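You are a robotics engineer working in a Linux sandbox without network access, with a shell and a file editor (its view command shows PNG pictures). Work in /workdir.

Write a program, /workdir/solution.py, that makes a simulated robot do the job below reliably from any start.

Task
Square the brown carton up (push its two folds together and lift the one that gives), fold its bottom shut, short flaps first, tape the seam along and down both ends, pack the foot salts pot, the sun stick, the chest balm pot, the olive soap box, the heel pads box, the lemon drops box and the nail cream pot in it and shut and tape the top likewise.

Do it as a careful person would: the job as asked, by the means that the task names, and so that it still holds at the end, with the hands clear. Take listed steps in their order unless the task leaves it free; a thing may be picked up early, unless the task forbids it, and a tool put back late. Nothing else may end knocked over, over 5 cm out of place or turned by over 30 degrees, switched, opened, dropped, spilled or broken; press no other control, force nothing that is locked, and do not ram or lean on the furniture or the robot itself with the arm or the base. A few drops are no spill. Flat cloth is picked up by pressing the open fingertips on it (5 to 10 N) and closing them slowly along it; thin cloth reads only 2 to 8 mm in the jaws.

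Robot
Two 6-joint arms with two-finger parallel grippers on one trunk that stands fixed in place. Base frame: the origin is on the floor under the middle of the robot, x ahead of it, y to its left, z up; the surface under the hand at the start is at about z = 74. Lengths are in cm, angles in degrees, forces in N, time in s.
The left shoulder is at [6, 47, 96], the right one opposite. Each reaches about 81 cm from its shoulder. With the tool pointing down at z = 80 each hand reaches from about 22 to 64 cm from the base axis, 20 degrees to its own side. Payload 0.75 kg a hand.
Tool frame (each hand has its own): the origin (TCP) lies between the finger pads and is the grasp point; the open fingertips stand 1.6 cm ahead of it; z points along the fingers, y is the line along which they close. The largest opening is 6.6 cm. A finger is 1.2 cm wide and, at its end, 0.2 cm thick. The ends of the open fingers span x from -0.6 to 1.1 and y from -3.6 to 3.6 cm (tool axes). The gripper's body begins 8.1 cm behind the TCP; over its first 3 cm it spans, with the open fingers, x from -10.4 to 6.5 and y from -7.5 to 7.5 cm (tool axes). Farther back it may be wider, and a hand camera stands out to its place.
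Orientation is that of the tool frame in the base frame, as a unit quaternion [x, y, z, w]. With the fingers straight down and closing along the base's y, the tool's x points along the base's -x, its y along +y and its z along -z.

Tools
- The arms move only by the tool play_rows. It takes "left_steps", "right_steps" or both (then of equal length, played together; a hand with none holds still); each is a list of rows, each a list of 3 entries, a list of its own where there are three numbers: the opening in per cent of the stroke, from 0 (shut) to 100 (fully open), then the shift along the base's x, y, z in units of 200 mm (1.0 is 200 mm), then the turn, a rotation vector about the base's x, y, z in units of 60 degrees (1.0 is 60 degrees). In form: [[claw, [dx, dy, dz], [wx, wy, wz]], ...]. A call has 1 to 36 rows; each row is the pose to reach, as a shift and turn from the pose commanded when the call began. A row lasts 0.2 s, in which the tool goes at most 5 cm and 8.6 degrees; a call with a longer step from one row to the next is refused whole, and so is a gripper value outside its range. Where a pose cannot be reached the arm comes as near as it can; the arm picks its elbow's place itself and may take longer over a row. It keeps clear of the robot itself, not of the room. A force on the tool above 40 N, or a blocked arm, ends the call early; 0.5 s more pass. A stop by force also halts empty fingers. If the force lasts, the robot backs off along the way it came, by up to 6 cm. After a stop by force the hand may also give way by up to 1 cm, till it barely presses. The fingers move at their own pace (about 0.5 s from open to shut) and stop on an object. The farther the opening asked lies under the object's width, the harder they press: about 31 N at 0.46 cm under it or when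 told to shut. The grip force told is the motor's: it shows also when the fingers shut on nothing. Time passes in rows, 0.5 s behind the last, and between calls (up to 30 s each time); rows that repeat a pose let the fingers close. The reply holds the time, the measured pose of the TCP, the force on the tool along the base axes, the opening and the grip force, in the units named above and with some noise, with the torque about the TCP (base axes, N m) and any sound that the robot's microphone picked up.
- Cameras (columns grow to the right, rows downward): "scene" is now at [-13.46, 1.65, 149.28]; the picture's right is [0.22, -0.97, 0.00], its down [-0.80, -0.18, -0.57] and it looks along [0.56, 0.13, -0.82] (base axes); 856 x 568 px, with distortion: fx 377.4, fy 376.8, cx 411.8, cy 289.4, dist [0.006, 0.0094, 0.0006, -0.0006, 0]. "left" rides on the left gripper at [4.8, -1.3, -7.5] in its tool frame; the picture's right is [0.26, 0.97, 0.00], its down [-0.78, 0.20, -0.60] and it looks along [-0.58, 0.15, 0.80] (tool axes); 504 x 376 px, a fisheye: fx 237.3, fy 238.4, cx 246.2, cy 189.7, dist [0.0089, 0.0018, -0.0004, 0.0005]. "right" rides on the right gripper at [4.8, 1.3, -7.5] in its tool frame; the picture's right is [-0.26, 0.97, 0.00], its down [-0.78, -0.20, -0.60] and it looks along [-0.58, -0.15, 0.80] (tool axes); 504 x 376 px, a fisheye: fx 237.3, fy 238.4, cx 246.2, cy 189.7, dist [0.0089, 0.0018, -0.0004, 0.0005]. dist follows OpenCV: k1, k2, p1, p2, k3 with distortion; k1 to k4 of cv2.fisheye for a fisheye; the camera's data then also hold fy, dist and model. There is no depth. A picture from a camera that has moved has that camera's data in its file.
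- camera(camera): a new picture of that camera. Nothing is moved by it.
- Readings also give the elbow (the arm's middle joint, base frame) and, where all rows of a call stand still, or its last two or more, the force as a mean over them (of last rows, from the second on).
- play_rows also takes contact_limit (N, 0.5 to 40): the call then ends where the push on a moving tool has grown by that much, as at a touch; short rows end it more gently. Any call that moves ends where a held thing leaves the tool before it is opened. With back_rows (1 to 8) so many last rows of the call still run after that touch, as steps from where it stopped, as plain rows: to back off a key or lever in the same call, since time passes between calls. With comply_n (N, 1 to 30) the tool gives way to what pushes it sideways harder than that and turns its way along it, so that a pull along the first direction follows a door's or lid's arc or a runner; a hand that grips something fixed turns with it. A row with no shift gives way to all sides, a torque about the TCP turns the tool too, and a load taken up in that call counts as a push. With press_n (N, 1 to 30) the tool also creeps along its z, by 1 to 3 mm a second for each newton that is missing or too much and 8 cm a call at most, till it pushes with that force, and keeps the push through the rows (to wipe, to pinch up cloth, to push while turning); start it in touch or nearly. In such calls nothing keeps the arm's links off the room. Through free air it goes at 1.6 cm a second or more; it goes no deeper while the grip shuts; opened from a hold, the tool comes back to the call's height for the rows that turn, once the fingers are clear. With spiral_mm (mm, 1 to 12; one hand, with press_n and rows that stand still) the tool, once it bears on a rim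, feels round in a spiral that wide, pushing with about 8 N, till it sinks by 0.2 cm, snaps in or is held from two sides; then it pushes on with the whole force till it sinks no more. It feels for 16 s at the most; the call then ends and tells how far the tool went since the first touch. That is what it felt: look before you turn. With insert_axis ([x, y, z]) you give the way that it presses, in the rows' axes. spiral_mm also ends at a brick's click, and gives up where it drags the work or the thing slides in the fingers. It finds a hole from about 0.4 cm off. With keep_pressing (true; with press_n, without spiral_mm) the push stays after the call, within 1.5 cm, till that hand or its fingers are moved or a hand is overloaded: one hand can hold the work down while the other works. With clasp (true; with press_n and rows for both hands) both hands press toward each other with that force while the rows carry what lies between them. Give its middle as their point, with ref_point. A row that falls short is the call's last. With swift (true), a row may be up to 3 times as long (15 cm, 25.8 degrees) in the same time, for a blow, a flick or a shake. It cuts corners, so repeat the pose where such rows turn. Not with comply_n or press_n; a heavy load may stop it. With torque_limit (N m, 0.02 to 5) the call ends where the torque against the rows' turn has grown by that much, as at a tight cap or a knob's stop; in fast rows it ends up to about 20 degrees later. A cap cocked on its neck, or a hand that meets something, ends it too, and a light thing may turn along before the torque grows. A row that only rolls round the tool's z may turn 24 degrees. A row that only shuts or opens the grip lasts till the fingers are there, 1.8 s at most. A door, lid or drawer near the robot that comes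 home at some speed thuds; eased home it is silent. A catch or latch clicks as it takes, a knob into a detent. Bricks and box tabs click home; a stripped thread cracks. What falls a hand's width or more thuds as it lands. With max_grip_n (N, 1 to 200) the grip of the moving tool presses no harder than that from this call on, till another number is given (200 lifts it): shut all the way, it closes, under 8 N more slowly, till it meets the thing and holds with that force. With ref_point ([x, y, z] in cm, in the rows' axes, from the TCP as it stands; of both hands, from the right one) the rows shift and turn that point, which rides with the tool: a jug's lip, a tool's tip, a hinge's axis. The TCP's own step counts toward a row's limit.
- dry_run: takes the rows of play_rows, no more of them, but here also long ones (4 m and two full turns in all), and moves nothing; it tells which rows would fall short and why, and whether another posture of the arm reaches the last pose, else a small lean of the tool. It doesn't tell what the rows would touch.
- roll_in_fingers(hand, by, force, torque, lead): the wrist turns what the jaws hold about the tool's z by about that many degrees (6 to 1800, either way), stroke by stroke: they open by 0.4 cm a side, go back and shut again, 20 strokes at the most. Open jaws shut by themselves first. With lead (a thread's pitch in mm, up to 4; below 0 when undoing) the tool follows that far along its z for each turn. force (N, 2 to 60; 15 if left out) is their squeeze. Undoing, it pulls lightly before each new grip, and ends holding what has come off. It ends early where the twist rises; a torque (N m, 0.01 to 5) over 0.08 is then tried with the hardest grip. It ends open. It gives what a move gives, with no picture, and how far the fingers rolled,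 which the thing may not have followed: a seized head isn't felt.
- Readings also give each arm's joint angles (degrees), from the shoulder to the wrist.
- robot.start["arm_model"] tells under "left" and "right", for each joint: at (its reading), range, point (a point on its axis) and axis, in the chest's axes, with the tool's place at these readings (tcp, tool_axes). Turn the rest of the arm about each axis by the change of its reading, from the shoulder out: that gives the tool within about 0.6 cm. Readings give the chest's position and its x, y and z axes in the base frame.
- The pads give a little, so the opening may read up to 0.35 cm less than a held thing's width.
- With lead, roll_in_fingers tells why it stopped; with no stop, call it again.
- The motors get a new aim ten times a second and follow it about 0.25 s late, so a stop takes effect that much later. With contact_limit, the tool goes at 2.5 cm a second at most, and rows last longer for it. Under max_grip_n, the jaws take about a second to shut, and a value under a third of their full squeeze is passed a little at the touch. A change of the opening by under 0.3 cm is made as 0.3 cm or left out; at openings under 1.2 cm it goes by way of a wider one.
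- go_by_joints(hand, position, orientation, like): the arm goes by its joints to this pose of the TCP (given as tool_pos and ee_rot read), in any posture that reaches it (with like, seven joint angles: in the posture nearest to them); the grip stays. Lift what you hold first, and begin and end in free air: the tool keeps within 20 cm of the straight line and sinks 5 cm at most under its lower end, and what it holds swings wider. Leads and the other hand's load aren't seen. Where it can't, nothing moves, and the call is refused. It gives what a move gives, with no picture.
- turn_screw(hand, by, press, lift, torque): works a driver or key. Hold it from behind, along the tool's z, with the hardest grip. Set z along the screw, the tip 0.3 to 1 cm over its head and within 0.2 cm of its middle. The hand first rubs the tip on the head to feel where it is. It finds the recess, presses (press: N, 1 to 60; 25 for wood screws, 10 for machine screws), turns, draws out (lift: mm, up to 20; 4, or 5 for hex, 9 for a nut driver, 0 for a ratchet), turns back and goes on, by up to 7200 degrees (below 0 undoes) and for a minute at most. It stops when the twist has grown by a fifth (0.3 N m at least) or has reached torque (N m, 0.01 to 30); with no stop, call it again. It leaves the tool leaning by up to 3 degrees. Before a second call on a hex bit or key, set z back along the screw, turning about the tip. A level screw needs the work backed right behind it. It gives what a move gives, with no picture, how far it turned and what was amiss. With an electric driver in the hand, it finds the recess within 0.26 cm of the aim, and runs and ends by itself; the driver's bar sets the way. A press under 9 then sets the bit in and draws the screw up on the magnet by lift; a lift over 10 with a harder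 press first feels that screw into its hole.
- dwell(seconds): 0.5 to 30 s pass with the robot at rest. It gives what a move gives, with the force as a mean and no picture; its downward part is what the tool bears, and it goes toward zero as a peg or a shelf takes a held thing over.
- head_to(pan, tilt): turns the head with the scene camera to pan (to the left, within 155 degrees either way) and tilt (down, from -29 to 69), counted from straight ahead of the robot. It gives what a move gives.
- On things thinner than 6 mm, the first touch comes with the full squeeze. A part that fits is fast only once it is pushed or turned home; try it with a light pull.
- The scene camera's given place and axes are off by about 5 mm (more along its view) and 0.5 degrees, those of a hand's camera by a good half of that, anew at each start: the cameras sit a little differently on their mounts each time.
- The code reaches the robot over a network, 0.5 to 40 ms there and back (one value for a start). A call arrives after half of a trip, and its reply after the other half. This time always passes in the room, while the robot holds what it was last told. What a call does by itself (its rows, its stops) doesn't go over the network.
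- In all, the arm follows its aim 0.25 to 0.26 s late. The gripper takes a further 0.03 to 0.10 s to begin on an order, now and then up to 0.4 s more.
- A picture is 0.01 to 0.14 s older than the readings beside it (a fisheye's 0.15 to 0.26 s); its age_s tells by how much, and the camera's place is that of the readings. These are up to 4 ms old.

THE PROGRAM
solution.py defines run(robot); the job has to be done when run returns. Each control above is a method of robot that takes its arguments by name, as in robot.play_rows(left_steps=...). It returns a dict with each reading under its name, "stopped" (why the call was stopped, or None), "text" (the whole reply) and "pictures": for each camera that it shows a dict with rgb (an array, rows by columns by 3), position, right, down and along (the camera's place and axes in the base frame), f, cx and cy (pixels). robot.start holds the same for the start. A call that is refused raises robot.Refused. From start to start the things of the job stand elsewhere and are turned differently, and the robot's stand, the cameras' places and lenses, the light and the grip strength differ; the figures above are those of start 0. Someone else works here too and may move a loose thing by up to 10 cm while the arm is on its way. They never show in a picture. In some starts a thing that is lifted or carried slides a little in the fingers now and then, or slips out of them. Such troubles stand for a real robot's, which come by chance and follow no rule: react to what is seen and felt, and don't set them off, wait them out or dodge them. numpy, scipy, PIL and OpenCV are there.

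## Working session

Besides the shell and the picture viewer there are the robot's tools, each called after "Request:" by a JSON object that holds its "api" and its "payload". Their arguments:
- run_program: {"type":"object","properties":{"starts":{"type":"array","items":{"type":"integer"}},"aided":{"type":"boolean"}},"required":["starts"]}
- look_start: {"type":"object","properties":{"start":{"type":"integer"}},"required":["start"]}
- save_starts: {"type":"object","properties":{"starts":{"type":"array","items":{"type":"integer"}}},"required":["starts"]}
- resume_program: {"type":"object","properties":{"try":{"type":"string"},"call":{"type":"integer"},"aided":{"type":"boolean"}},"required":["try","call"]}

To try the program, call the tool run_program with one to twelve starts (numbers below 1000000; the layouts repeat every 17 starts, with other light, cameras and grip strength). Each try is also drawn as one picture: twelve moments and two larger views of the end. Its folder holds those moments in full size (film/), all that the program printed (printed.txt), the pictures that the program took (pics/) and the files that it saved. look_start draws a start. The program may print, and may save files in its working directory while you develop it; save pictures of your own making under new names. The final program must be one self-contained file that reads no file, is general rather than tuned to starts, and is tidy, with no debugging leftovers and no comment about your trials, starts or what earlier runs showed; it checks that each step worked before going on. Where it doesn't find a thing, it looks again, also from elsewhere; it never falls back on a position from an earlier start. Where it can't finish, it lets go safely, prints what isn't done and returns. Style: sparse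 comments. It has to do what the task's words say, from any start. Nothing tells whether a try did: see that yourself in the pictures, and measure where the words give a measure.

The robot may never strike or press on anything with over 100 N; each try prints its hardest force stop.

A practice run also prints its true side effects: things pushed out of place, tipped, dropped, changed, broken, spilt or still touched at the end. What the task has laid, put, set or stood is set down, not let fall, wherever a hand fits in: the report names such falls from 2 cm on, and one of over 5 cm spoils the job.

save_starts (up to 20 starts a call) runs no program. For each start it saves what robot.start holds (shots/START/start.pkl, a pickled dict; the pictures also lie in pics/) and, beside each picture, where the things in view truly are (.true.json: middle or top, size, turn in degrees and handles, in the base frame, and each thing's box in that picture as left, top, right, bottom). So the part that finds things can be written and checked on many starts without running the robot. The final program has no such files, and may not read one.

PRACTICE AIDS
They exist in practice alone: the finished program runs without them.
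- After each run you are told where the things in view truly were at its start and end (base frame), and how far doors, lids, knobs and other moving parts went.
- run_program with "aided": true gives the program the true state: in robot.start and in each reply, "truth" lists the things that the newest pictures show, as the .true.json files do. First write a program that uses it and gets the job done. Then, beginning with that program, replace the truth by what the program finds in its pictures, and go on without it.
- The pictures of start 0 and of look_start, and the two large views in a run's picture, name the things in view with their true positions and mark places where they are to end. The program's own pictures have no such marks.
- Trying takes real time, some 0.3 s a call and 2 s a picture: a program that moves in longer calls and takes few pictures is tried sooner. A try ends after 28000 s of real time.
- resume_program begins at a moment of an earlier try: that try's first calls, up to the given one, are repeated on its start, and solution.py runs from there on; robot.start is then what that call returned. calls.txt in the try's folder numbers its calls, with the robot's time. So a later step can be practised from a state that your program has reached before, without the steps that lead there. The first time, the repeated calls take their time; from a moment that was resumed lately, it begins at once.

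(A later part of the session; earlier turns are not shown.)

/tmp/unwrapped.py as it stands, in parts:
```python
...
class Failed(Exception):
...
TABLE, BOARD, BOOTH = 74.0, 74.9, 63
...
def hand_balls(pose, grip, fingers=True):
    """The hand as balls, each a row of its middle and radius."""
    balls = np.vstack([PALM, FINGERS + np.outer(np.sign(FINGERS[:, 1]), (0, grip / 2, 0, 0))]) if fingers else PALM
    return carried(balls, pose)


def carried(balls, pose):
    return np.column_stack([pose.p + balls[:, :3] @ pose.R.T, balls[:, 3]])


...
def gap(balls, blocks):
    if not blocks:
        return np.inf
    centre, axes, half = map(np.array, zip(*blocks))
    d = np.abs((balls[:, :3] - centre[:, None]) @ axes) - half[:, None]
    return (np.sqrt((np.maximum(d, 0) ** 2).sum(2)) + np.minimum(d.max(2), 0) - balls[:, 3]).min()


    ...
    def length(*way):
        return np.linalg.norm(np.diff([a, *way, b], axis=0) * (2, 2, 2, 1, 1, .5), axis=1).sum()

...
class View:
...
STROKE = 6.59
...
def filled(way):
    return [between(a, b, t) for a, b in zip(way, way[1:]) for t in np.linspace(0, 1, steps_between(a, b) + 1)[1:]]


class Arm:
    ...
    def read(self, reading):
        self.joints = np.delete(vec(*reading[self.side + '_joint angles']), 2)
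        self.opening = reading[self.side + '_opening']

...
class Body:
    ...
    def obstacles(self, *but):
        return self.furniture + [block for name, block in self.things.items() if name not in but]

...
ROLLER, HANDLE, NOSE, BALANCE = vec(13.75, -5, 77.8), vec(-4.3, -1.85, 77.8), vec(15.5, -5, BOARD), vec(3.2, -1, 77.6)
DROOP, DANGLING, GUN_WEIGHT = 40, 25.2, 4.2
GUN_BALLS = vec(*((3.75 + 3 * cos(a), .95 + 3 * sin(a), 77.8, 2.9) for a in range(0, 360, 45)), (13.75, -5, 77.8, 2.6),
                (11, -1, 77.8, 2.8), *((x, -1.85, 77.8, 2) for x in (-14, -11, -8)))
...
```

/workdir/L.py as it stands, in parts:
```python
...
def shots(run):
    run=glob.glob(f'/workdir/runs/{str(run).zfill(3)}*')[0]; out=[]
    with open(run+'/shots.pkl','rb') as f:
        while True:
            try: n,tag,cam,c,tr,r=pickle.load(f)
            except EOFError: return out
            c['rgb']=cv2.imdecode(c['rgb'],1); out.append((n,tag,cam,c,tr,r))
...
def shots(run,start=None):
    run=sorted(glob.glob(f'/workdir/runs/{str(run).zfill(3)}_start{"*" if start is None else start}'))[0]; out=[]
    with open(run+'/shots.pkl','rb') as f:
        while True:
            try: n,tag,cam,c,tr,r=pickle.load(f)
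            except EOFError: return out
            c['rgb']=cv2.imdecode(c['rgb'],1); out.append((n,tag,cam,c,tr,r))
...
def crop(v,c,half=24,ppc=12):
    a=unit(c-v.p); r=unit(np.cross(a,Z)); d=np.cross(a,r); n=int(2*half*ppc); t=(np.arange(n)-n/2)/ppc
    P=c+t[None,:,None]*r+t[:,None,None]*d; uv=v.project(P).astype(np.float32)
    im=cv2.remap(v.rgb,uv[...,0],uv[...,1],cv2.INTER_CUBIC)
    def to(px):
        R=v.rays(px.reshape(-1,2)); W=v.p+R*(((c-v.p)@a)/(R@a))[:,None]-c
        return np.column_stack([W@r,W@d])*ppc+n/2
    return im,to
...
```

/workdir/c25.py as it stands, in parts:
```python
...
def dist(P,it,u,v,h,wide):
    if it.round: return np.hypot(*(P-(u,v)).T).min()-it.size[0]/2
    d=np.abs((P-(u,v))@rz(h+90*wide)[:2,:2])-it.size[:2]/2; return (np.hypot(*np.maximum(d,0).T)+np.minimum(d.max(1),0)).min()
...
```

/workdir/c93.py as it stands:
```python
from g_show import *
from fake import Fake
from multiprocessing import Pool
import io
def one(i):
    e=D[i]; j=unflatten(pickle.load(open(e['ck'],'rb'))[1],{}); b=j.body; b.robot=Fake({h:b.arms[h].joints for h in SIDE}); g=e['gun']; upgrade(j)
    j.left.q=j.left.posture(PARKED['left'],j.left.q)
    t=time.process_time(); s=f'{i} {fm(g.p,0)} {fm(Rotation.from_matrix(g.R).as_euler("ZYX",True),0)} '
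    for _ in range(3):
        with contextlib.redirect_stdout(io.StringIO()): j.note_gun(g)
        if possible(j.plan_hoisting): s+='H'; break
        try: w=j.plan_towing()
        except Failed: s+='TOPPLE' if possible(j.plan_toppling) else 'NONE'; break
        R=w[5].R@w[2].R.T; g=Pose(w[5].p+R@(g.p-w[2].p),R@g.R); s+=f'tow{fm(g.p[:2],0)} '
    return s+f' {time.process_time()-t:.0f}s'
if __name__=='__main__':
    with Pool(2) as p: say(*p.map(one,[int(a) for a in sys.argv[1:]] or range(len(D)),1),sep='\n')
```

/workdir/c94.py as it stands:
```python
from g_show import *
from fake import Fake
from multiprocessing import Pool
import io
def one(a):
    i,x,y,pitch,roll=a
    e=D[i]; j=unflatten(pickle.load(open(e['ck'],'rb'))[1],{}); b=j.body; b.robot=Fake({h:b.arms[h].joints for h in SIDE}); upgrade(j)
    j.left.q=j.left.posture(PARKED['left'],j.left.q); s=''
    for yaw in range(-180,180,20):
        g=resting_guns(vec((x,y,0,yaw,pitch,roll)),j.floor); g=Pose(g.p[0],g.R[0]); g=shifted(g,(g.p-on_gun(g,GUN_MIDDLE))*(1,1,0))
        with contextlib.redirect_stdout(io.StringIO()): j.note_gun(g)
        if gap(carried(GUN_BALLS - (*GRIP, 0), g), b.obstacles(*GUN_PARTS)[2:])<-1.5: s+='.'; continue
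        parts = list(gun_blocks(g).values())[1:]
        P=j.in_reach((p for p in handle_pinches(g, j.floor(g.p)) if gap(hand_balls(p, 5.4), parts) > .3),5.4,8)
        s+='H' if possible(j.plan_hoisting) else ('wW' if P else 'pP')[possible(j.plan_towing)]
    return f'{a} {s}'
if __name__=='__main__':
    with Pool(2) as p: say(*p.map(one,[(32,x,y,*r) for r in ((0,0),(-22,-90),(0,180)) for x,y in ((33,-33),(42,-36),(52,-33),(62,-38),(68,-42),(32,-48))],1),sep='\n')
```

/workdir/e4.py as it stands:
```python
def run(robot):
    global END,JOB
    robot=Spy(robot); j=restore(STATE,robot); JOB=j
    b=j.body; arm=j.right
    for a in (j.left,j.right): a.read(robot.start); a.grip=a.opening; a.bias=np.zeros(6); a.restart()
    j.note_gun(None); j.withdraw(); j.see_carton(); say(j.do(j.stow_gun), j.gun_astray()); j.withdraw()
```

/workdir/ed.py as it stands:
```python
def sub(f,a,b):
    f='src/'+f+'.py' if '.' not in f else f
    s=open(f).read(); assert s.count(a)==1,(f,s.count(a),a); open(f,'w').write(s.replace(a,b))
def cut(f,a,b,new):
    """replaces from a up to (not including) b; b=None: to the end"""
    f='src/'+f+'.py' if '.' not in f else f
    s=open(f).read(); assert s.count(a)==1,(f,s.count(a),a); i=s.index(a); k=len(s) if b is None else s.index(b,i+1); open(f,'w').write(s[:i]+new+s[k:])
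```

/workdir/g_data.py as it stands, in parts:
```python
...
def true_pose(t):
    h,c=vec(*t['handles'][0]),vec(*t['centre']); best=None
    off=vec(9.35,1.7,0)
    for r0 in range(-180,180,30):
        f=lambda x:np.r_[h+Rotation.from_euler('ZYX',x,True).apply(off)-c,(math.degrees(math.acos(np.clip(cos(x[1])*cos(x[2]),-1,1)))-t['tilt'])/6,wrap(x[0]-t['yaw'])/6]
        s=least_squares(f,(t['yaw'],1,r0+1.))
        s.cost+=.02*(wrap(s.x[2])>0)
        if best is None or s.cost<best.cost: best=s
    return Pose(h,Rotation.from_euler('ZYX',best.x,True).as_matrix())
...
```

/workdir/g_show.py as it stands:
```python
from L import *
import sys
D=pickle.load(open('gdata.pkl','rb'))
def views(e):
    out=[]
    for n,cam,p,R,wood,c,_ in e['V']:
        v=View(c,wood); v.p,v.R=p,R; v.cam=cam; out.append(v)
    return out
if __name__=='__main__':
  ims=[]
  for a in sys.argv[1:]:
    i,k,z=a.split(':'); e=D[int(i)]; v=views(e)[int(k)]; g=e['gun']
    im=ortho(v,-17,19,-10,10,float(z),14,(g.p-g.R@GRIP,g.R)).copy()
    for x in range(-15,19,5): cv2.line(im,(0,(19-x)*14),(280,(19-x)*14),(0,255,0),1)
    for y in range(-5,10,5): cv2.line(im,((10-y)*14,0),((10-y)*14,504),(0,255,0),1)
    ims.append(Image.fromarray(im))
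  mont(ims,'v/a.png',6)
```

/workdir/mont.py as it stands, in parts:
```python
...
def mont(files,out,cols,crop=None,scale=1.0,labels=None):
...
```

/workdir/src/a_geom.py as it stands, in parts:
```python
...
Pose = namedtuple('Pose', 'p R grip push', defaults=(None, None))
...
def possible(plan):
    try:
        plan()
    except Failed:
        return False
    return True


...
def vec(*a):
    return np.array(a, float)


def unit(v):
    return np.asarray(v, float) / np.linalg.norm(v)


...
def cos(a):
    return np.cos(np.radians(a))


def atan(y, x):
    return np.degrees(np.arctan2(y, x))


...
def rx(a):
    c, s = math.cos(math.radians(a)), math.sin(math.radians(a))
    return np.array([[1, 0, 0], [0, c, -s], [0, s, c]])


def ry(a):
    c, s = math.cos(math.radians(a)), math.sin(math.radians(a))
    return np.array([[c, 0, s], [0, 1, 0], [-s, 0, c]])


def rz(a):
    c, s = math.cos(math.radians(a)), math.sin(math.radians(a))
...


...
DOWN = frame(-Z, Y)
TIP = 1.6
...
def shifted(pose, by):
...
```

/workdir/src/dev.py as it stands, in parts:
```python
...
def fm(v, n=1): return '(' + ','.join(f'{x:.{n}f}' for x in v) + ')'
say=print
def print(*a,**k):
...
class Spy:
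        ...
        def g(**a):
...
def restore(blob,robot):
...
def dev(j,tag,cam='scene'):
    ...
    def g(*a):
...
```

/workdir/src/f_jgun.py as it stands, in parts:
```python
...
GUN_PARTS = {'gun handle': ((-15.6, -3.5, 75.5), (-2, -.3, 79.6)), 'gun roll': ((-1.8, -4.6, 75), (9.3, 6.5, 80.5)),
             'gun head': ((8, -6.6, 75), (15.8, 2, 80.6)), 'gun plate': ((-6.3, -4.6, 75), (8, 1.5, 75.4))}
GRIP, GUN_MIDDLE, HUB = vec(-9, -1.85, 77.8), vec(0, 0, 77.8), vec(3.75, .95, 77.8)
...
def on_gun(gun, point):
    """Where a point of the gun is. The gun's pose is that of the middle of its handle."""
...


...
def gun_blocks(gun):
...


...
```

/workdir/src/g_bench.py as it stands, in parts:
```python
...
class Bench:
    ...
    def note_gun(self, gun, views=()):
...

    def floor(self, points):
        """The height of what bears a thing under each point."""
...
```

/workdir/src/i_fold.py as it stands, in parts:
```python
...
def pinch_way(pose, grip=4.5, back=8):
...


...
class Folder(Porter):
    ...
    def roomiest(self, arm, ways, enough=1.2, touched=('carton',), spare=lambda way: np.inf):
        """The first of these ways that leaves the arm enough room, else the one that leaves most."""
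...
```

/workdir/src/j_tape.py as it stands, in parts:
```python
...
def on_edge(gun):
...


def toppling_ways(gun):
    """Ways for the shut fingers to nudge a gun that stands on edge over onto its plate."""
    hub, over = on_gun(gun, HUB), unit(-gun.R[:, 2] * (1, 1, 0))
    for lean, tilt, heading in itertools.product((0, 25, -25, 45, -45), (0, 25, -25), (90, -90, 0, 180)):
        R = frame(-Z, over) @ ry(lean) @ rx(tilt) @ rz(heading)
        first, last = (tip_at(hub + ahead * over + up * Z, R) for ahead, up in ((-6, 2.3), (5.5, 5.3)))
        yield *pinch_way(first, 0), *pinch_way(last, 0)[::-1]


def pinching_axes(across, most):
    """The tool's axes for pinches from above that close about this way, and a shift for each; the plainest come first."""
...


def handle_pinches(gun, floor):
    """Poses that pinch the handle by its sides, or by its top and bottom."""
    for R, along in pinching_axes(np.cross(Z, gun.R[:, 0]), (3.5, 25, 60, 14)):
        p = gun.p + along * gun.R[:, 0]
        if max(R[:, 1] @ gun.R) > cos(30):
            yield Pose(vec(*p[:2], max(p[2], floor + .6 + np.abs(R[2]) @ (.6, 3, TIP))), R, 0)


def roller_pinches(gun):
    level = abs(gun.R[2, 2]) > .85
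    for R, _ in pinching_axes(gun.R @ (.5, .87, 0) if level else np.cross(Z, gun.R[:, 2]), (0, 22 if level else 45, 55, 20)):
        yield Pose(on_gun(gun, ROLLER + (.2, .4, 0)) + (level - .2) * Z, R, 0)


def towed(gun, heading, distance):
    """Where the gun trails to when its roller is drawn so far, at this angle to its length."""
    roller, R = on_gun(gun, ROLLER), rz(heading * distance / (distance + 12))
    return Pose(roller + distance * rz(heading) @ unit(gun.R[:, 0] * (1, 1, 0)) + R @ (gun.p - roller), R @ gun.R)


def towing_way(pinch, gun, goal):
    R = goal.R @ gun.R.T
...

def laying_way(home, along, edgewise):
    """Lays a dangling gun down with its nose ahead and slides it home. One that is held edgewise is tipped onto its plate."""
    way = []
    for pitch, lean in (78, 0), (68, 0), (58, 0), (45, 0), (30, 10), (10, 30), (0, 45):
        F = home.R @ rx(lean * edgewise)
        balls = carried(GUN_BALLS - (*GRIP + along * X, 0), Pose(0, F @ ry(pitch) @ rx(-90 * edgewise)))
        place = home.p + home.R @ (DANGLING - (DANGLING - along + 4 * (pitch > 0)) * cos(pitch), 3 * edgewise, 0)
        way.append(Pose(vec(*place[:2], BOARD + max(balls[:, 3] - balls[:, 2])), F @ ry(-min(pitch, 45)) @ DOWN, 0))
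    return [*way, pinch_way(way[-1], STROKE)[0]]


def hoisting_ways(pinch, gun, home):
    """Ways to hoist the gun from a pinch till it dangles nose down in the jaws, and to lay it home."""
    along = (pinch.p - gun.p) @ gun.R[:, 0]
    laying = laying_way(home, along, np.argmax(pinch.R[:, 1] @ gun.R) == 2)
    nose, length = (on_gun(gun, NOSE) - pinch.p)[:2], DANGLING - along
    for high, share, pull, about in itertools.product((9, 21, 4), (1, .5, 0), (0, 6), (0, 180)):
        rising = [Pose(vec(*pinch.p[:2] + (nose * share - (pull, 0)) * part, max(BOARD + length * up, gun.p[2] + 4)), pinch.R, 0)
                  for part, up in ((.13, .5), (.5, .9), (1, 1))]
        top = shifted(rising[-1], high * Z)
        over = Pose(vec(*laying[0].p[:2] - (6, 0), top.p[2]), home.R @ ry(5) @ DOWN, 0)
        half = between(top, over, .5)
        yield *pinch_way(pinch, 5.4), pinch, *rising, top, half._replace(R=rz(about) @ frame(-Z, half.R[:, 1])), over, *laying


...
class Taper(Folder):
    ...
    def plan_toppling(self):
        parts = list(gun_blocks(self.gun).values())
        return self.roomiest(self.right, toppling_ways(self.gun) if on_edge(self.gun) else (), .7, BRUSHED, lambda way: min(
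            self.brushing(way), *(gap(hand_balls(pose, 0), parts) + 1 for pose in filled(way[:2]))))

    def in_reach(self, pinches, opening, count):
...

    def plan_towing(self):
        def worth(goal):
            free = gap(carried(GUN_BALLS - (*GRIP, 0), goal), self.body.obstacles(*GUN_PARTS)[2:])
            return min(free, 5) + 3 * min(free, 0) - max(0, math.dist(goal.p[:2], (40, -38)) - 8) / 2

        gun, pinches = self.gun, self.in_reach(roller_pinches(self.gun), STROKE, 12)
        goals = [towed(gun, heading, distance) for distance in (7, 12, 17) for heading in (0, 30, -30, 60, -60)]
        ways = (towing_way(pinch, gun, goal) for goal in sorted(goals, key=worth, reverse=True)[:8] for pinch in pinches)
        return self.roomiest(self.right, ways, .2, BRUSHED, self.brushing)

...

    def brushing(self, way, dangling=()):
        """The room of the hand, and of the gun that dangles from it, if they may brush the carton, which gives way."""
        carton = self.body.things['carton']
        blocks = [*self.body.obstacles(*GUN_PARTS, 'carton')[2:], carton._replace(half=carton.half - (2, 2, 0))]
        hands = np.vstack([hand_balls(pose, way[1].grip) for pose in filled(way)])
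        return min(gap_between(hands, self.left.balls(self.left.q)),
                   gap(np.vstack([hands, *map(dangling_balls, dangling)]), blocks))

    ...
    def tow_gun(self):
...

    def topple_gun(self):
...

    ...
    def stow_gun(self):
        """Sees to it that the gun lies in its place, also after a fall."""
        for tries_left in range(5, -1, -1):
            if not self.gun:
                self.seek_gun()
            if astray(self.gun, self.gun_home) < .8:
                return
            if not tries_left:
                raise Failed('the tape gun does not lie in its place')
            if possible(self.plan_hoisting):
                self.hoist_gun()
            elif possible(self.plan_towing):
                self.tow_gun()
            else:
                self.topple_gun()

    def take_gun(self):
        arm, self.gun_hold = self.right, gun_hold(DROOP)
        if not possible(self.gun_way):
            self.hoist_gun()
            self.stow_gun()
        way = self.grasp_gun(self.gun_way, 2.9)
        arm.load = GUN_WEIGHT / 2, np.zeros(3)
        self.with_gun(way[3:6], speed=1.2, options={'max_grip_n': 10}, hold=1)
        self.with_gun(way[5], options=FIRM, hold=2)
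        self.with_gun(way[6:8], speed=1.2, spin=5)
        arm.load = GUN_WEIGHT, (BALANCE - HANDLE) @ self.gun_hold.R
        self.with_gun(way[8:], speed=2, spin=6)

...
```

```bash
cd /workdir && python - <<'E'
from ed import *
cut('j_tape',"def towed(","def hoisting_ways","""def towed(gun, point, heading, distance):
    \"\"\"Where the gun trails to when it is drawn so far by a point at one end, at this angle to its length.\"\"\"
    end, R = on_gun(gun, point), rz(heading * distance / (distance + 12))
    return Pose(end + distance * rz(heading) @ unit(gun.R[:, 0] * (point[0], point[0], 0)) + R @ (gun.p - end), R @ gun.R)


def towing_way(pinch, gun, goal):
    R = goal.R @ gun.R.T
    end = Pose(goal.p + R @ (pinch.p - gun.p), R @ pinch.R, 0)
    return *pinch_way(pinch, STROKE), pinch, shifted(pinch, 2.5 * Z), shifted(end, 2.5 * Z), end, pinch_way(end, STROKE, 10)[0]


def laying_way(home, along):
    \"\"\"Lays a dangling gun down with its nose ahead and slides it home.\"\"\"
    way = []
    for pitch in 78, 68, 58, 45, 30, 10, 0:
        balls = carried(GUN_BALLS - (*GRIP + along * X, 0), Pose(0, ry(pitch)))
        place = home.p + home.R[:, 0] * (DANGLING - (DANGLING - along + 4 * (pitch > 0)) * cos(pitch))
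        way.append(Pose(vec(*place[:2], BOARD + max(balls[:, 3] - balls[:, 2])), home.R @ ry(-min(pitch, 45)) @ DOWN, 0))
    return [*way, pinch_way(way[-1], STROKE)[0]]


""")
sub('j_tape',"laying_way(home, along, np.argmax(pinch.R[:, 1] @ gun.R) == 2)","laying_way(home, along)")
sub('j_tape',"def toppling_ways(gun):","""def toppled(gun):
    p, R = gun[:2]
    return Pose(vec(*(p - (8.8 - 2.3 * R[2, 1]) * R[:, 2])[:2], GRIP[2]), rz(atan(R[1, 0], R[0, 0]))) if on_edge(gun) else gun


def toppling_ways(gun):""")
cut('j_tape',"def handle_pinches","def roller_pinches","""def handle_pinches(gun, floor):
    parts = list(gun_blocks(gun).values())[1:]
    for R, along in pinching_axes(np.cross(Z, gun.R[:, 0]), (3.5, 25, 60, 14)):
        p = gun.p + along * gun.R[:, 0]
        pinch = Pose(vec(*p[:2], max(p[2], floor(p) + .6 + np.abs(R[2]) @ (.6, 3, TIP))), R, 0)
        if gap(hand_balls(pinch, 5.4), parts) > .3:
            yield pinch


""")
cut('j_tape',"    def plan_towing","    def brushing","""    def handiness(self, gun):
        \"\"\"Above 0 where the gun is free and well within reach, also once it is toppled.\"\"\"
        balls = np.vstack([carried(GUN_BALLS - (*GRIP, 0), pose) for pose in (gun, toppled(gun))])
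        return min(gap(balls, self.body.obstacles(*GUN_PARTS)[2:]), 9 - math.dist(toppled(gun).p[:2], (40, -38)) / 3)

    def plan_towing(self):
        gun, tows = self.gun, []
        for point, pinches in (ROLLER, roller_pinches(gun)), (GRIP, handle_pinches(gun, self.floor)):
            pinches = self.in_reach(pinches, STROKE, 12)
            tows += [(towed(gun, point, *how), pinches) for how in itertools.product((0, 30, -30, 60, -60), (7, 12, 17)) if pinches]
        tows = sorted(tows, key=lambda tow: -self.handiness(tow[0]))[:8]
        ways = (towing_way(pinch, gun, goal) for goal, pinches in tows for pinch in pinches)
        return self.roomiest(self.right, ways, .2, BRUSHED, self.brushing)

    def plan_hoisting(self):
        gun = self.gun
        pinches = (pinch for pinch in handle_pinches(gun, self.floor) if pinch.R[:, 1] @ gun.R[:, 1] > cos(30))
        ways = (way for pinch in self.in_reach(pinches, 5.4, 8) for way in hoisting_ways(pinch, gun, self.gun_home))
        return self.roomiest(self.right, ways, .2, BRUSHED, lambda way: self.brushing(way, filled(way[5:10])))

""")
sub('j_tape',"""            elif possible(self.plan_towing):
                self.tow_gun()
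            else:
                self.topple_gun()
""","""            elif possible(self.plan_toppling) and (self.handiness(self.gun) > 0 or not possible(self.plan_towing)):
                self.topple_gun()
            else:
                self.tow_gun()
""")
sub('j_tape',"for tries_left in range(5, -1, -1):\n            if not self.gun:","for tries_left in range(6, -1, -1):\n            if not self.gun:")
s=open('c93.py').read()
a=s.index("    for _ in range(3):"); b=s.index("    return s+f")
s=s[:a]+"    s+=chain(j,g)\n"+s[b:]
s=s.replace("def one(i):","""def chain(j,g,short=False):
    s=''
    for _ in range(6):
        with contextlib.redirect_stdout(io.StringIO()): j.note_gun(g)
        if possible(j.plan_hoisting): return s+'H'
        if possible(j.plan_toppling) and (j.handiness(g)>0 or not possible(j.plan_towing)): g=toppled(g); s+='o'; continue
        try: w=j.plan_towing()
        except Failed: return s+'X'
        k='r' if math.dist(w[2].p,g.p)>8 else 'h'; R=w[5].R@w[2].R.T; g=Pose(w[5].p+R@(g.p-w[2].p),R@g.R); s+=k+('' if short else fm(g.p[:2],0))
    return s+'X'
def one(i):""")
open('c93.py','w').write(s)
s=open('c94.py').read()
a=s.index("        parts = "); b=s.index("    return f'{a}")
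s=s[:a]+"        s+=chain(j,g,True)+' '\n"+s[b:]
s=s.replace("from g_show import *","from c93 import *").replace("range(-180,180,20)","range(-180,180,30)").replace("s+='.'","s+='. '")
open('c94.py','w').write(s)
E
python c93.py | paste - - -; time python c94.py
```

```text
0 (26,-31,78) (-24,-0,-0) H 0s	1 (26,-31,78) (-28,-0,-0) H 0s	2 (49,-43,91) (-70,49,-90) h(51,-31)h(61,-24)oH 2s
3 (37,-22,92) (-62,49,-90) h(30,-22)h(23,-24)h(18,-29)h(15,-35)h(9,-32)h(2,-32)X 6s	4 (24,-23,80) (-26,-13,-90) r(39,-30)oH 0s	5 (24,-16,77) (-53,-24,-90) r(35,-27)oH 1s
6 (24,-34,78) (-20,-0,-0) H 0s	7 (26,-17,77) (-33,-24,-90) r(38,-28)oH 0s	8 (72,-48,77) (174,-24,-90) r(56,-49)oH 4s
9 (71,-61,76) (170,-4,-179) r(55,-58)H 4s	10 (22,-21,77) (-25,-27,-90) r(37,-29)oH 1s	11 (21,-22,78) (-71,-0,-0) r(27,-35)H 1s
12 (22,-21,77) (-25,-27,-90) r(37,-29)oH 1s	13 (22,-23,78) (-69,-0,-0) r(28,-37)H 1s	14 (29,-26,78) (-68,-0,-0) H 0s
15 (19,-24,84) (-40,7,-90) r(29,-32)oH 1s	16 (72,-46,77) (141,-21,-90) r(65,-41)r(52,-42)oH 1s	17 (55,-14,78) (-124,-21,-90) r(51,-20)r(44,-34)oH 1s
18 (34,-38,78) (1,-0,-0) H 0s	19 (38,-29,92) (-55,49,-90) h(31,-26)h(25,-28)h(19,-32)h(16,-38)oH 6s	20 (24,-36,78) (-17,-0,-0) H 0s
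21 (35,-38,78) (1,-0,-0) H 0s	22 (58,-28,77) (-166,-24,-90) r(47,-34)r(42,-41)oH 1s	23 (57,-25,78) (-177,-21,-53) h(66,-39)r(55,-35)oH 1s
24 (29,-35,78) (-21,-0,-0) H 0s	25 (41,-48,78) (1,-0,-0) H 0s	26 (76,-37,77) (167,-21,-90) r(63,-37)oH 1s
27 (72,-52,77) (136,-21,-90) r(62,-46)oH 1s	28 (81,-45,77) (116,-0,-0) X 1s	29 (17,-26,85) (-32,7,-90) r(29,-31)oH 1s
30 (18,-26,84) (-31,7,-90) r(29,-31)oH 1s	31 (19,-26,85) (-15,20,-160) H 3s	32 (54,-18,77) (-132,-24,-90) r(48,-29)r(46,-38)h(58,-39)oH 3s
33 (49,-14,78) (-148,-0,-0) r(40,-20)r(40,-27)H 5s	34 (50,-15,78) (-156,-0,-0) H 1s	35 (27,-44,77) (1,-4,-179) H 0s
36 (75,-48,77) (136,-21,-90) r(64,-42)r(52,-43)oH 1s	37 (79,-45,78) (126,-19,-60) X 1s	38 (54,-16,78) (-137,-21,-90) r(45,-24)r(39,-35)h(33,-30)or(24,-39)H 9s
39 (76,-33,77) (178,-21,-90) r(64,-35)oH 1s	40 (75,-32,76) (146,-4,1) r(65,-25)H 1s	41 (75,-30,76) (153,-5,-2) r(69,-29)H 2s
42 (76,-26,77) (138,-0,-0) r(71,-22)X 2s	43 (74,-29,77) (129,-0,-0) r(69,-24)X 2s	44 (73,-31,77) (126,-0,-0) H 1s
(32, 33, -33, 0, 0) . . . . H H . . . . . H 
(32, 42, -36, 0, 0) H H H . H H H H H H . H 
(32, 52, -33, 0, 0) . H H H . H H H H H H . 
(32, 62, -38, 0, 0) H H H H H H H H H H H H 
(32, 68, -42, 0, 0) rH rH H H H H H H H H . rH 
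(32, 32, -48, 0, 0) . . . . . . . . . rH . . 
(32, 33, -33, -22, -90) rrhhrhX hhroH . . rrrrroX roH roH roH . . hhoH hroH 
(32, 42, -36, -22, -90) hoH rhroH rhoH . . roH oH hoH roH hoH . hoH 
(32, 52, -33, -22, -90) roH roH roH roH roH roH oH oH hroH hroH oH hrhroH 
(32, 62, -38, -22, -90) roH roH roH roH oH oH oH oH hoH hroH rhrrhrX roH 
(32, 68, -42, -22, -90) roH roH roH oH oH oH oH hoH hrhoH rrhroH rroH roH 
(32, 32, -48, -22, -90) hoH hoH . hhoH . rroH . rrhoH . rroH . . 
(32, 33, -33, 0, 180) . H . . H H . . . . H . 
(32, 42, -36, 0, 180) H H H H . H H H . . . H 
(32, 52, -33, 0, 180) H . H H H . . H H . . H 
(32, 62, -38, 0, 180) H H rH rH H H H H . H H H 
(32, 68, -42, 0, 180) rH rH rH H H H H H H H H rH 
(32, 32, -48, 0, 180) . . . . . . . . . . . . 
real	0m46.449s
user	1m26.905s
sys	0m0.239s
```

```bash
cd /workdir && python - <<'E'
from ed import *
cut('j_tape',"def laying_way","    nose, length =","""def laying_way(home, along, edgewise):
    \"\"\"Lays a dangling gun down with its nose ahead and slides it home. One that is held edgewise is tipped onto its plate.\"\"\"
    way = []
    for pitch, lean in (78, 0), (68, 0), (58, 0), (45, 0), (30, 10), (10, 30), (0, 50):
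        F = home.R @ rx(lean * edgewise)
        balls = carried(GUN_BALLS - (*GRIP + along * X, 0), Pose(0, F @ ry(pitch) @ rx(-90 * edgewise)))
        place = home.p + home.R[:, 0] * (DANGLING - (DANGLING - along + 4 * (pitch > 0)) * cos(pitch))
        way.append(Pose(vec(*place[:2], BOARD + max(balls[:, 3] - balls[:, 2])), F @ ry(-min(pitch, 45)) @ DOWN, 0))
    return [*way, pinch_way(way[-1], STROKE)[0]]


def hoisting_ways(pinch, gun, home):
    \"\"\"Ways to hoist the gun from a pinch till it dangles nose down in the jaws, and to lay it home.\"\"\"
    along = (pinch.p - gun.p) @ gun.R[:, 0]
    laying = laying_way(home, along, np.argmax(pinch.R[:, 1] @ gun.R) == 2)
""")
cut('j_tape',"def towed(","def towing_way","""def towed(gun, heading, distance):
    \"\"\"Where the gun trails to when its roller is drawn so far, at this angle to its length.\"\"\"
    roller, R = on_gun(gun, ROLLER), rz(heading * distance / (distance + 12))
    return Pose(roller + distance * rz(heading) @ unit(gun.R[:, 0] * (1, 1, 0)) + R @ (gun.p - roller), R @ gun.R)


""")
sub('j_tape',"        if gap(hand_balls(pinch, 5.4), parts) > .3:","        if max(R[:, 1] @ gun.R) > cos(30) and gap(hand_balls(pinch, 5.4), parts) > .3:")
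sub('j_tape',"def handle_pinches(gun, floor):\n","def handle_pinches(gun, floor):\n    \"\"\"Poses that pinch the handle by its sides, or by its top and bottom.\"\"\"\n")
cut('j_tape',"    def handiness","    def brushing","""    def room_round(self, gun):
        return gap(carried(GUN_BALLS - (*GRIP, 0), gun), self.body.obstacles(*GUN_PARTS)[2:])

    def plan_towing(self):
        gun, pinches = self.gun, self.in_reach(roller_pinches(self.gun), STROKE, 12)
        goals = [towed(gun, heading, distance) for distance in (7, 12, 17) for heading in (0, 30, -30, 60, -60)]
        goals.sort(key=lambda goal: max(8, remoteness(goal)) / 2 - np.interp(self.room_round(goal), (-9, 0, 5), (-36, 0, 5)))
        ways = (towing_way(pinch, gun, goal) for goal in goals[:8] for pinch in pinches)
        return self.roomiest(self.right, ways, .2, BRUSHED, self.brushing)

    def plan_hoisting(self):
        pinches = self.in_reach(handle_pinches(self.gun, self.floor), 5.4, 8)
        ways = (way for aside in ((3, 9) if on_edge(self.gun) else (0,)) for pinch in pinches
                for way in hoisting_ways(pinch, self.gun, shifted(self.gun_home, aside * Y)))
        return self.roomiest(self.right, ways, .2, BRUSHED, lambda way: self.brushing(way, filled(way[5:10])))

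""")
sub('j_tape',"def toppled(gun):","""def remoteness(gun):
    \"\"\"How far the handle is from the middle of the right arm's reach.\"\"\"
    return math.dist(gun.p[:2], (40, -38))


def toppled(gun):""")
sub('j_tape',"rz(atan(R[1, 0], R[0, 0]))) if on_edge(gun) else gun","rz(atan(R[1, 0], R[0, 0])))")
cut('j_tape',"            if possible(self.plan_hoisting):","    def take_gun","""            self.next_step_with_gun()()

    def next_step_with_gun(self):
        flat, topples = toppled(self.gun), on_edge(self.gun) and possible(self.plan_toppling)
        if topples and self.room_round(flat) > 0 and remoteness(flat) < 27:
            return self.topple_gun
        if possible(self.plan_hoisting):
            return self.hoist_gun
        return self.topple_gun if topples and not possible(self.plan_towing) else self.tow_gun

""")
sub('j_tape',"toppling_ways(self.gun) if on_edge(self.gun) else (),","toppling_ways(self.gun),")
s=open('c93.py').read()
a=s.index("        if possible(j.plan_hoisting)"); b=s.index("        try: w=j.plan_towing()")
s=s[:a]+"""        n=j.next_step_with_gun().__name__
        if n=='hoist_gun': return s+('Ee'[int(j.plan_hoisting()[-2].p[1]-j.gun_home.p[1]>6)] if on_edge(g) else 'H')
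        if n=='topple_gun': g=toppled(g); s+='o'; continue
"""+s[b:]
open('c93.py','w').write(s)
E
python c93.py | paste - - -; time python c94.py | sed -n 7,12p
```

```text
0 (26,-31,78) (-24,-0,-0) H 0s	1 (26,-31,78) (-28,-0,-0) H 0s	2 (49,-43,91) (-70,49,-90) E 0s
3 (37,-22,92) (-62,49,-90) E 0s	4 (24,-23,80) (-26,-13,-90) e 7s	5 (24,-16,77) (-53,-24,-90) e 2s
6 (24,-34,78) (-20,-0,-0) H 0s	7 (26,-17,77) (-33,-24,-90) e 7s	8 (72,-48,77) (174,-24,-90) r(55,-46)oH 0s
9 (71,-61,76) (170,-4,-179) r(55,-58)H 4s	10 (22,-21,77) (-25,-27,-90) r(35,-30)oH 0s	11 (21,-22,78) (-71,-0,-0) r(27,-35)H 0s
12 (22,-21,77) (-25,-27,-90) r(35,-30)oH 0s	13 (22,-23,78) (-69,-0,-0) r(28,-37)H 1s	14 (29,-26,78) (-68,-0,-0) H 0s
15 (19,-24,84) (-40,7,-90) e 11s	16 (72,-46,77) (141,-21,-90) r(60,-41)e 9s	17 (55,-14,78) (-124,-21,-90) e 6s
18 (34,-38,78) (1,-0,-0) H 0s	19 (38,-29,92) (-55,49,-90) E 0s	20 (24,-36,78) (-17,-0,-0) H 0s
21 (35,-38,78) (1,-0,-0) H 0s	22 (58,-28,77) (-166,-24,-90) E 0s	23 (57,-25,78) (-177,-21,-53) E 0s
24 (29,-35,78) (-21,-0,-0) H 0s	25 (41,-48,78) (1,-0,-0) H 0s	26 (76,-37,77) (167,-21,-90) r(60,-36)E 0s
27 (72,-52,77) (136,-21,-90) r(59,-43)E 0s	28 (81,-45,77) (116,-0,-0) X 1s	29 (17,-26,85) (-32,7,-90) e 10s
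30 (18,-26,84) (-31,7,-90) e 3s	31 (19,-26,85) (-15,20,-160) H 3s	32 (54,-18,77) (-132,-24,-90) e 7s
33 (49,-14,78) (-148,-0,-0) r(40,-20)r(40,-27)H 4s	34 (50,-15,78) (-156,-0,-0) H 1s	35 (27,-44,77) (1,-4,-179) H 0s
36 (75,-48,77) (136,-21,-90) r(62,-39)e 8s	37 (79,-45,78) (126,-19,-60) X 1s	38 (54,-16,78) (-137,-21,-90) e 12s
39 (76,-33,77) (178,-21,-90) r(60,-35)E 4s	40 (75,-32,76) (146,-4,1) r(69,-29)H 1s	41 (75,-30,76) (153,-5,-2) r(69,-29)H 1s
42 (76,-26,77) (138,-0,-0) r(73,-21)r(62,-15)H 2s	43 (74,-29,77) (129,-0,-0) r(71,-24)r(65,-20)H 2s	44 (73,-31,77) (126,-0,-0) H 1s
(32, 33, -33, -22, -90) e e . . e e e oH . . e e 
(32, 42, -36, -22, -90) e e e . . e oH e e oH . e 
(32, 52, -33, -22, -90) e e e e e oH oH oH e e oH e 
(32, 62, -38, -22, -90) re roH oH e oH oH oH oH e e e roH 
(32, 68, -42, -22, -90) re re re oH oH oH oH e e e re re 
(32, 32, -48, -22, -90) e e . e . e . e . re . . 
real	3m3.704s
user	5m59.072s
sys	0m0.345s
```

```bash
cd /workdir && cat mk2.py; sed -n '/^def upgrade/,$p' src/dev.py | head -20; sed -n '/^def restore/,/^def /p' src/dev.py; ls runs/15[01]*/ck_g* | sed 's/runs.//;s/_start/:/;s/.ck_g/ /;s/.pkl//' | grep -v " 5[0-9]$\| 6[0-9]$" | tr '\n' ','
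```

```text
import sys,glob,pickle,base64,zlib
# mk2.py [run start checkpoint]: solution.py = src/[a-y]_*.py + dev.py + e2.py
src=''.join(open(f).read() for f in sorted(glob.glob('src/[a-y]_*.py')))
import os,re
src=re.sub(r'(?m)^( *)#D ',r'\1',src).replace('  #D ','; ')
st='STATE=None\nCALL0=0\nFROM=None\n'
if len(sys.argv)>3:
    run=glob.glob(f'runs/{sys.argv[1].zfill(3)}_start{sys.argv[2]}')[0]; raw=open(f'{run}/ck_{sys.argv[3]}.pkl','rb').read(); n=pickle.loads(raw)[0]
    st=f'STATE={base64.b64encode(zlib.compress(raw))!r}\nCALL0={n}\nFROM={sys.argv[3]!r}\n'; print('resume',run[5:],n)
open('solution.py','w').write(src+open('src/dev.py').read()+st+f"UNTIL={os.environ.get('UNTIL',99)}\nHALT={os.environ.get('HALT',0)}\n"+open(os.environ.get('DRIVER','e2.py')).read())
def upgrade(j):
    for k in ('gun','gun_home'):
        g=getattr(j,k)
        if g is not None and not isinstance(g,Pose): setattr(j,k,Pose(rz(g[2])@GRIP+(g[0],g[1],0),rz(g[2])))
    j.gun_home=j.gun_home or j.gun
    return j
Job.gun_astray=lambda j: astray(j.gun,j.gun_home) if j.gun and j.gun_home else -1
def restore(blob,robot):
    j=unflatten(pickle.loads(zlib.decompress(base64.b64decode(blob)))[1],{}); j.body.robot=robot; return j
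def flaps(b):
150:0 427,150:0 435,150:0 444,150:0 453,150:0 461,150:0 470,150:0 495,150:0 504,150:0 513,150:0 522,150:0 531,150:0 557,150:0 566,150:0 575,150:0 583,150:0 591,150:1 394,150:1 404,150:1 414,150:1 424,150:1 434,150:1 444,150:1 471,150:1 481,150:1 491,150:1 501,150:1 511,150:1 538,150:1 548,150:1 558,150:1 568,150:1 578,150:11 453,150:2 464,150:2 472,150:3 463,150:5 1021,150:5 471,150:5 478,150:5 941,150:5 948,150:5 973,150:5 996,150:7 426,150:8 429,150:8 437,150:8 446,150:8 455,150:8 464,150:8 472,150:8 498,150:8 507,150:8 516,150:8 524,150:8 533,150:8 559,150:8 568,150:8 577,150:8 586,150:8 595,151:0 433,151:0 443,151:1 406,151:1 485,151:1 495,151:11 454,151:11 504,151:11 527,151:2 462,151:2 472,151:3 434,151:8 412,151:8 434,151:8 492,151:8 527,151:8 539,151:8 551,
```

```bash
cd /workdir && sed -i "s/    j.gun_home=j.gun_home or j.gun/    j.gun_home=j.gun_home or j.gun; vars(j).setdefault('gun_views',())/" src/dev.py && cat > mk4.py <<'E'
# mk4.py run:start:ck ... : dev build holding several checkpoints; the one whose joints fit the start is used
import sys,glob,pickle,base64,zlib,os,re
src=''.join(open(f).read() for f in sorted(glob.glob('src/[a-y]_*.py')))
src=re.sub(r'(?m)^( *)#D ',r'\1',src).replace('  #D ','; ')
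S=[]
for a in sys.argv[1:]:
    r,s,c=a.split(':'); raw=open(f'runs/{r}_start{s}/ck_{c}.pkl','rb').read(); n=pickle.loads(raw)[0]; S.append((n,base64.b64encode(zlib.compress(raw)))); print(f'{r}_start{s}',n)
pick='''
_run=run
def run(robot):
    global STATE,CALL0
    CALL0,STATE=min(STATES,key=lambda s:np.abs(restore(s[1],None).right.joints-np.delete(vec(*robot.start['right_joint angles']),2)).sum())
    _run(robot)
'''
open('solution.py','w').write(src+open('src/dev.py').read()+f"STATES={S!r}\nFROM=None\nUNTIL={os.environ.get('UNTIL',99)}\nHALT=0\n"+open(os.environ.get('DRIVER','e4.py')).read()+pick)
E
python mk4.py 151:0:g433 151:1:g406 151:3:g434 150:5:g471
```

```text
151_start0 433
151_start1 406
151_start3 434
150_start5 471
```

Request:
{"api": "resume_program", "payload": {"try": "151_start0", "call": 433, "aided": true}}

```text
start 0: the program ran to its end; ended at 780 s after 72 calls; force stops 0; side effects: none; picture: runs/152_start0/film.png
truly, at the start (base frame, cm): brown carton middle [42.1, 3.8, 75.1], turned -90.0 degrees; foot salts pot middle [58.0, 31.0, 78.6], turned 7.0 degrees; brown carton inside top [37.6, 3.8, 82.7], turned -90.0 degrees; sun stick middle [66.0, -32.1, 75.7], turned -95.0 degrees; chest balm pot middle [47.1, 28.7, 77.0], turned 162.0 degrees; olive soap box middle [39.6, 19.2, 78.6], turned -70.0 degrees; heel pads box middle [57.5, -9.6, 78.4], turned -106.0 degrees; lemon drops box middle [42.0, -31.5, 77.9], turned 17.0 degrees; nail cream pot middle [34.1, 29.8, 77.4], turned 127.0 degrees; brown carton back bottom flap middle [33.2, -11.2, 76.0], turned to 0.0 degrees (shut 90.0, open 0.0); brown carton back wall middle [42.1, -11.2, 76.0], turned to 178.0 degrees (shut 90.0, open 0.0); packing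 board middle [42.1, -3.7, 74.4], turned -90.0 degrees; brown carton front bottom flap middle [33.2, 3.8, 75.1], turned to 0.0 degrees (shut 90.0, open 0.0); brown carton left bottom flap middle [33.6, 7.3, 75.7], turned to 0.0 degrees (shut 90.0, open 0.0); brown carton back top flap middle [50.9, -11.2, 76.0], turned to 0.0 degrees (shut 90.0, open 0.0); brown carton left wall middle [42.1, 7.3, 75.7], turned to 2.0 degrees (shut 90.0, open 0.0)
truly, at the end (base frame, cm): brown carton middle [26.3, -13.4, 87.5], turned -60.0 degrees; foot salts pot middle [53.2, 38.3, 78.6], turned 111.0 degrees; brown carton inside top [33.0, -9.6, 92.0], turned -60.0 degrees; sun stick middle [52.0, -55.2, 77.9], turned 144.0 degrees; chest balm pot middle [45.4, 38.2, 77.0], turned -93.0 degrees; olive soap box middle [33.4, 38.4, 78.6], turned -1.0 degrees; heel pads box middle [44.9, -55.5, 77.5], turned -179.0 degrees; lemon drops box middle [36.5, -55.2, 77.0], turned -89.0 degrees; nail cream pot middle [53.9, 47.8, 76.5], turned 159.0 degrees; brown carton right bottom flap middle [36.6, -16.0, 92.4], turned to 87.1 degrees (shut 90.0, open 0.0); brown carton right wall middle [38.5, -19.3, 87.5], turned to 89.9 degrees (shut 90.0, open 0.0); brown carton front bottom flap middle [28.9, -11.9, 95.0], turned to 52.0 degrees (shut 90.0, open 0.0); red tape gun middle [43.9, -42.1, 77.8], turned -8.0 degrees; brown carton right top flap middle [38.5, -19.3, 79.1], turned to 0.6 degrees (shut 90.0, open 0.0); brown carton back bottom flap middle [37.0, -7.3, 95.0], turned to 51.9 degrees (shut 90.0, open 0.0); brown carton front top flap middle [26.3, -13.4, 78.7], turned to 0.1 degrees (shut 90.0, open 0.0)
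truly, parts that move: brown carton back bottom flap turns from 90 (shut) to 0 (open) degrees: 0 at the start, -9 to 90.3 on the way, 51.9 at the end; brown carton back wall turns from 90 (shut) to 0 (open) degrees: 178 at the start, 45 to 178 on the way, 90.1 at the end; brown carton front bottom flap turns from 90 (shut) to 0 (open) degrees: 0 at the start, -3.4 to 90.3 on the way, 52 at the end; brown carton left bottom flap turns from 90 (shut) to 0 (open) degrees: 0 at the start, 0 to 111.9 on the way, 87.1 at the end; brown carton back top flap turns from 90 (shut) to 0 (open) degrees: 0 at the start, 0 to 2.4 on the way, 1.2 at the end; brown carton left wall turns from 90 (shut) to 0 (open) degrees: 2 at the start, 2 to 135 on the way, 89.9 at the end; brown carton left top flap turns from 90 (shut) to 0 (open) degrees: 0 at the start, 0 to 0 on the way, -0 at the end; brown carton front top flap turns from 90 (shut) to 0 (open) degrees: 0 at the start, -2.2 to 3 on the way, 0.1 at the end
None 0.24839567288579928
```

Request:
{"api": "resume_program", "payload": {"try": "151_start1", "call": 406, "aided": true}}

```text
start 1: the program ran to its end; ended at 880 s after 144 calls; force stops 0; side effects: pk gun is still touched; picture: runs/153_start1/film.png
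truly, at the start (base frame, cm): foot salts pot middle [54.0, 7.9, 78.6], turned 25.0 degrees; brown carton inside top [33.0, 6.0, 82.7], turned -90.0 degrees; sun stick middle [52.0, -22.6, 78.8], turned -163.0 degrees; chest balm pot middle [62.3, 28.5, 76.1], turned -100.0 degrees; olive soap box middle [37.2, 33.1, 78.6], turned 13.0 degrees; heel pads box middle [65.8, -28.4, 77.5], turned 111.0 degrees; lemon drops box middle [29.6, -23.6, 77.9], turned 28.0 degrees; nail cream pot middle [40.5, 25.3, 77.4], turned 8.0 degrees; brown carton back bottom flap middle [28.6, -9.0, 76.0], turned to 0.0 degrees (shut 90.0, open 0.0); brown carton back wall middle [37.5, -9.0, 76.0], turned to 178.0 degrees (shut 90.0, open 0.0); brown carton left bottom flap middle [29.0, 9.5, 75.7], turned to 0.0 degrees (shut 90.0, open 0.0); brown carton left wall middle [37.5, 9.5, 75.7], turned to 2.0 degrees (shut 90.0, open 0.0); brown carton front bottom flap middle [28.6, 6.0, 75.1], turned to 0.0 degrees (shut 90.0, open 0.0); packing board middle [37.5, -1.5, 74.4], turned -90.0 degrees; brown carton back top flap middle [46.4, -9.0, 76.0], turned to 0.0 degrees (shut 90.0, open 0.0); brown carton left top flap middle [46.0, 9.5, 75.7], turned to 0.0 degrees (shut 90.0, open 0.0)
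truly, at the end (base frame, cm): brown carton middle [30.5, -17.6, 87.5], turned -48.0 degrees; foot salts pot middle [43.4, 40.2, 78.6], turned -95.0 degrees; brown carton inside top [36.2, -12.4, 92.0], turned -48.0 degrees; sun stick middle [42.8, -53.3, 77.9], turned 122.0 degrees; chest balm pot middle [50.8, 40.3, 77.0], turned -40.0 degrees; olive soap box middle [26.6, 40.5, 78.6], turned -179.0 degrees; heel pads box middle [50.8, -53.2, 77.5], turned 91.0 degrees; lemon drops box middle [34.6, -53.2, 77.0], turned -179.0 degrees; nail cream pot middle [34.7, 40.5, 77.4], turned 53.0 degrees; brown carton front bottom flap middle [32.7, -15.6, 95.0], turned to 51.7 degrees (shut 90.0, open 0.0); red tape gun middle [23.9, -29.7, 81.7], turned -29.0 degrees; brown carton right bottom flap middle [41.1, -17.9, 92.4], turned to 87.1 degrees (shut 90.0, open 0.0); brown carton right wall middle [43.7, -20.7, 87.5], turned to 89.9 degrees (shut 90.0, open 0.0); brown carton back bottom flap middle [39.6, -9.3, 95.0], turned to 51.7 degrees (shut 90.0, open 0.0); brown carton right top flap middle [43.7, -20.7, 79.1], turned to -0.0 degrees (shut 90.0, open 0.0); brown carton left bottom flap middle [31.2, -7.0, 92.4], turned to 87.1 degrees (shut 90.0, open 0.0)
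truly, parts that move: brown carton back bottom flap turns from 90 (shut) to 0 (open) degrees: 0 at the start, -1.5 to 90.3 on the way, 51.7 at the end; brown carton back wall turns from 90 (shut) to 0 (open) degrees: 178 at the start, 45 to 178 on the way, 90.1 at the end; brown carton left bottom flap turns from 90 (shut) to 0 (open) degrees: 0 at the start, 0 to 111.4 on the way, 87.1 at the end; brown carton left wall turns from 90 (shut) to 0 (open) degrees: 2 at the start, 2 to 135 on the way, 89.9 at the end; brown carton front bottom flap turns from 90 (shut) to 0 (open) degrees: 0 at the start, -2.3 to 90.3 on the way, 51.7 at the end; brown carton back top flap turns from 90 (shut) to 0 (open) degrees: 0 at the start, 0 to 4.5 on the way, 1.3 at the end; brown carton left top flap turns from 90 (shut) to 0 (open) degrees: 0 at the start, 0 to 0 on the way, 0 at the end; brown carton front top flap turns from 90 (shut) to 0 (open) degrees: 0 at the start, -3.2 to 1.6 on the way, 0.2 at the end
SHORT 440 right hand row 8 (row 8: the arm would meet the robot's body; short by 0.6 cm and 0.0 degrees)
Once more: the hand missed the tape gun.
Once more: the right arm has no room at the gun handle.
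STOP 496 stopped in row 8 (right hand): the held thing left the tool; the commanded pose is now the
Once more: the tape gun slipped.
SHORT 532 right hand row 8 (row 8: the arm would meet the robot's body; short by 1.2 cm and 0.0 degrees)
the hand missed the tape gun -1
```

```bash
cd /workdir && for r in 152_start0 153_start1; do grep -E "DROP|^[0-9]+ gun |Once|Stopped|^way |STOP|SHORT" runs/$r/log.txt | cut -c1-200; done; cat > sh.py <<'E'
from L import *
import sys
S=shots(sys.argv[1],sys.argv[2]); N=list(map(int,sys.argv[3:])); say(*[f'{s[0]}{s[2][0]}' for s in S])
S=[s for s in S if s[0] in N] if N else [s for s in S if s[2]=='scene'][-12:]
ims=[Image.fromarray(crop(View(s[3]),vec(38,-32,82),30,6)[0]) if s[2]=='scene' else Image.fromarray(s[3]['rgb']).resize((360,270)) for s in S]
mont(ims,'v/a.png',4,labels=[str(s[0]) for s in S])
E
python sh.py 153 1
```

```text
462 gun (73.0,-52.1,77.8) (137,-21,-93) astray 4.57 true [72.5, -52.5, 77.2] [65.8, -46.0, 78.9] 137.0 90
469 gun (72.7,-52.0,78.1) (136,-21,-91) astray 4.56 true [72.5, -52.5, 77.2] [65.8, -46.0, 78.9] 137.0 90
483 gun (59.1,-42.9,78.1) (153,-24,-90) astray 4.85 true [58.7, -43.0, 77.4] [50.4, -38.9, 79.6] 153.0 90
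487 gun (59.2,-42.8,78.0) (153,-24,-90) astray 4.85 true [58.7, -43.0, 77.4] [50.4, -38.9, 79.6] 153.0 90
way (57.0,-41.3,87.6) (50.5,-36.8,97.7) (41.7,-30.7,100.2) (41.7,-30.7,109.2) (44.8,-36.2,109.2) (48.0,-41.7,109.2) (54.0,-41.7,99.2) (11.9,-10.0,148.7)
497 gun (35.7,-42.4,77.8) (-8,0,0) astray 0.25 true [34.4, -42.5, 77.8] [43.9, -42.1, 77.8] -8.0 0
434 gun (17.5,-25.8,84.8) (-33,8,-91) astray 3.56 true [17.2, -25.5, 84.6] [24.9, -30.3, 81.7] -31.0 90
439 gun (17.7,-26.0,84.5) (-33,7,-97) astray 3.49 true [17.2, -25.5, 84.6] [24.9, -30.3, 81.7] -31.0 90
SHORT 440 right hand row 8 (row 8: the arm would meet the robot's body; short by 0.6 cm and 0.0 degrees)
Once more: the hand missed the tape gun.
468 gun (17.3,-25.8,84.7) (-32,7,-90) astray 3.58 true [17.1, -25.5, 84.6] [24.9, -30.3, 81.7] -31.0 90
473 gun (17.4,-25.9,84.4) (-32,6,-90) astray 3.55 true [17.1, -25.5, 84.6] [24.9, -30.3, 81.7] -31.0 90
Once more: the right arm has no room at the gun handle.
493 gun (17.4,-25.8,84.8) (-33,7,-91) astray 3.57 true [17.1, -25.5, 84.6] [24.9, -30.3, 81.7] -31.0 90
STOP 496 stopped in row 8 (right hand): the held thing left the tool; the commanded pose is now the measured one
Once more: the tape gun slipped.
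525 gun (16.5,-25.7,84.7) (-29,7,-89) astray 3.73 true [16.0, -25.3, 84.7] [23.9, -29.7, 81.7] -29.0 90
531 gun (16.3,-25.7,84.8) (-29,8,-91) astray 3.76 true [16.0, -25.3, 84.8] [23.9, -29.7, 81.7] -29.0 90
SHORT 532 right hand row 8 (row 8: the arm would meet the robot's body; short by 1.2 cm and 0.0 degrees)
421s 422l 423r 428s 431r 434r 438s 439r 455s 456l 457r 462s 465r 468r 472s 473r 486s 487l 488r 492s 493r 512s 513l 514r 519s 522r 525r 530s 531r
```

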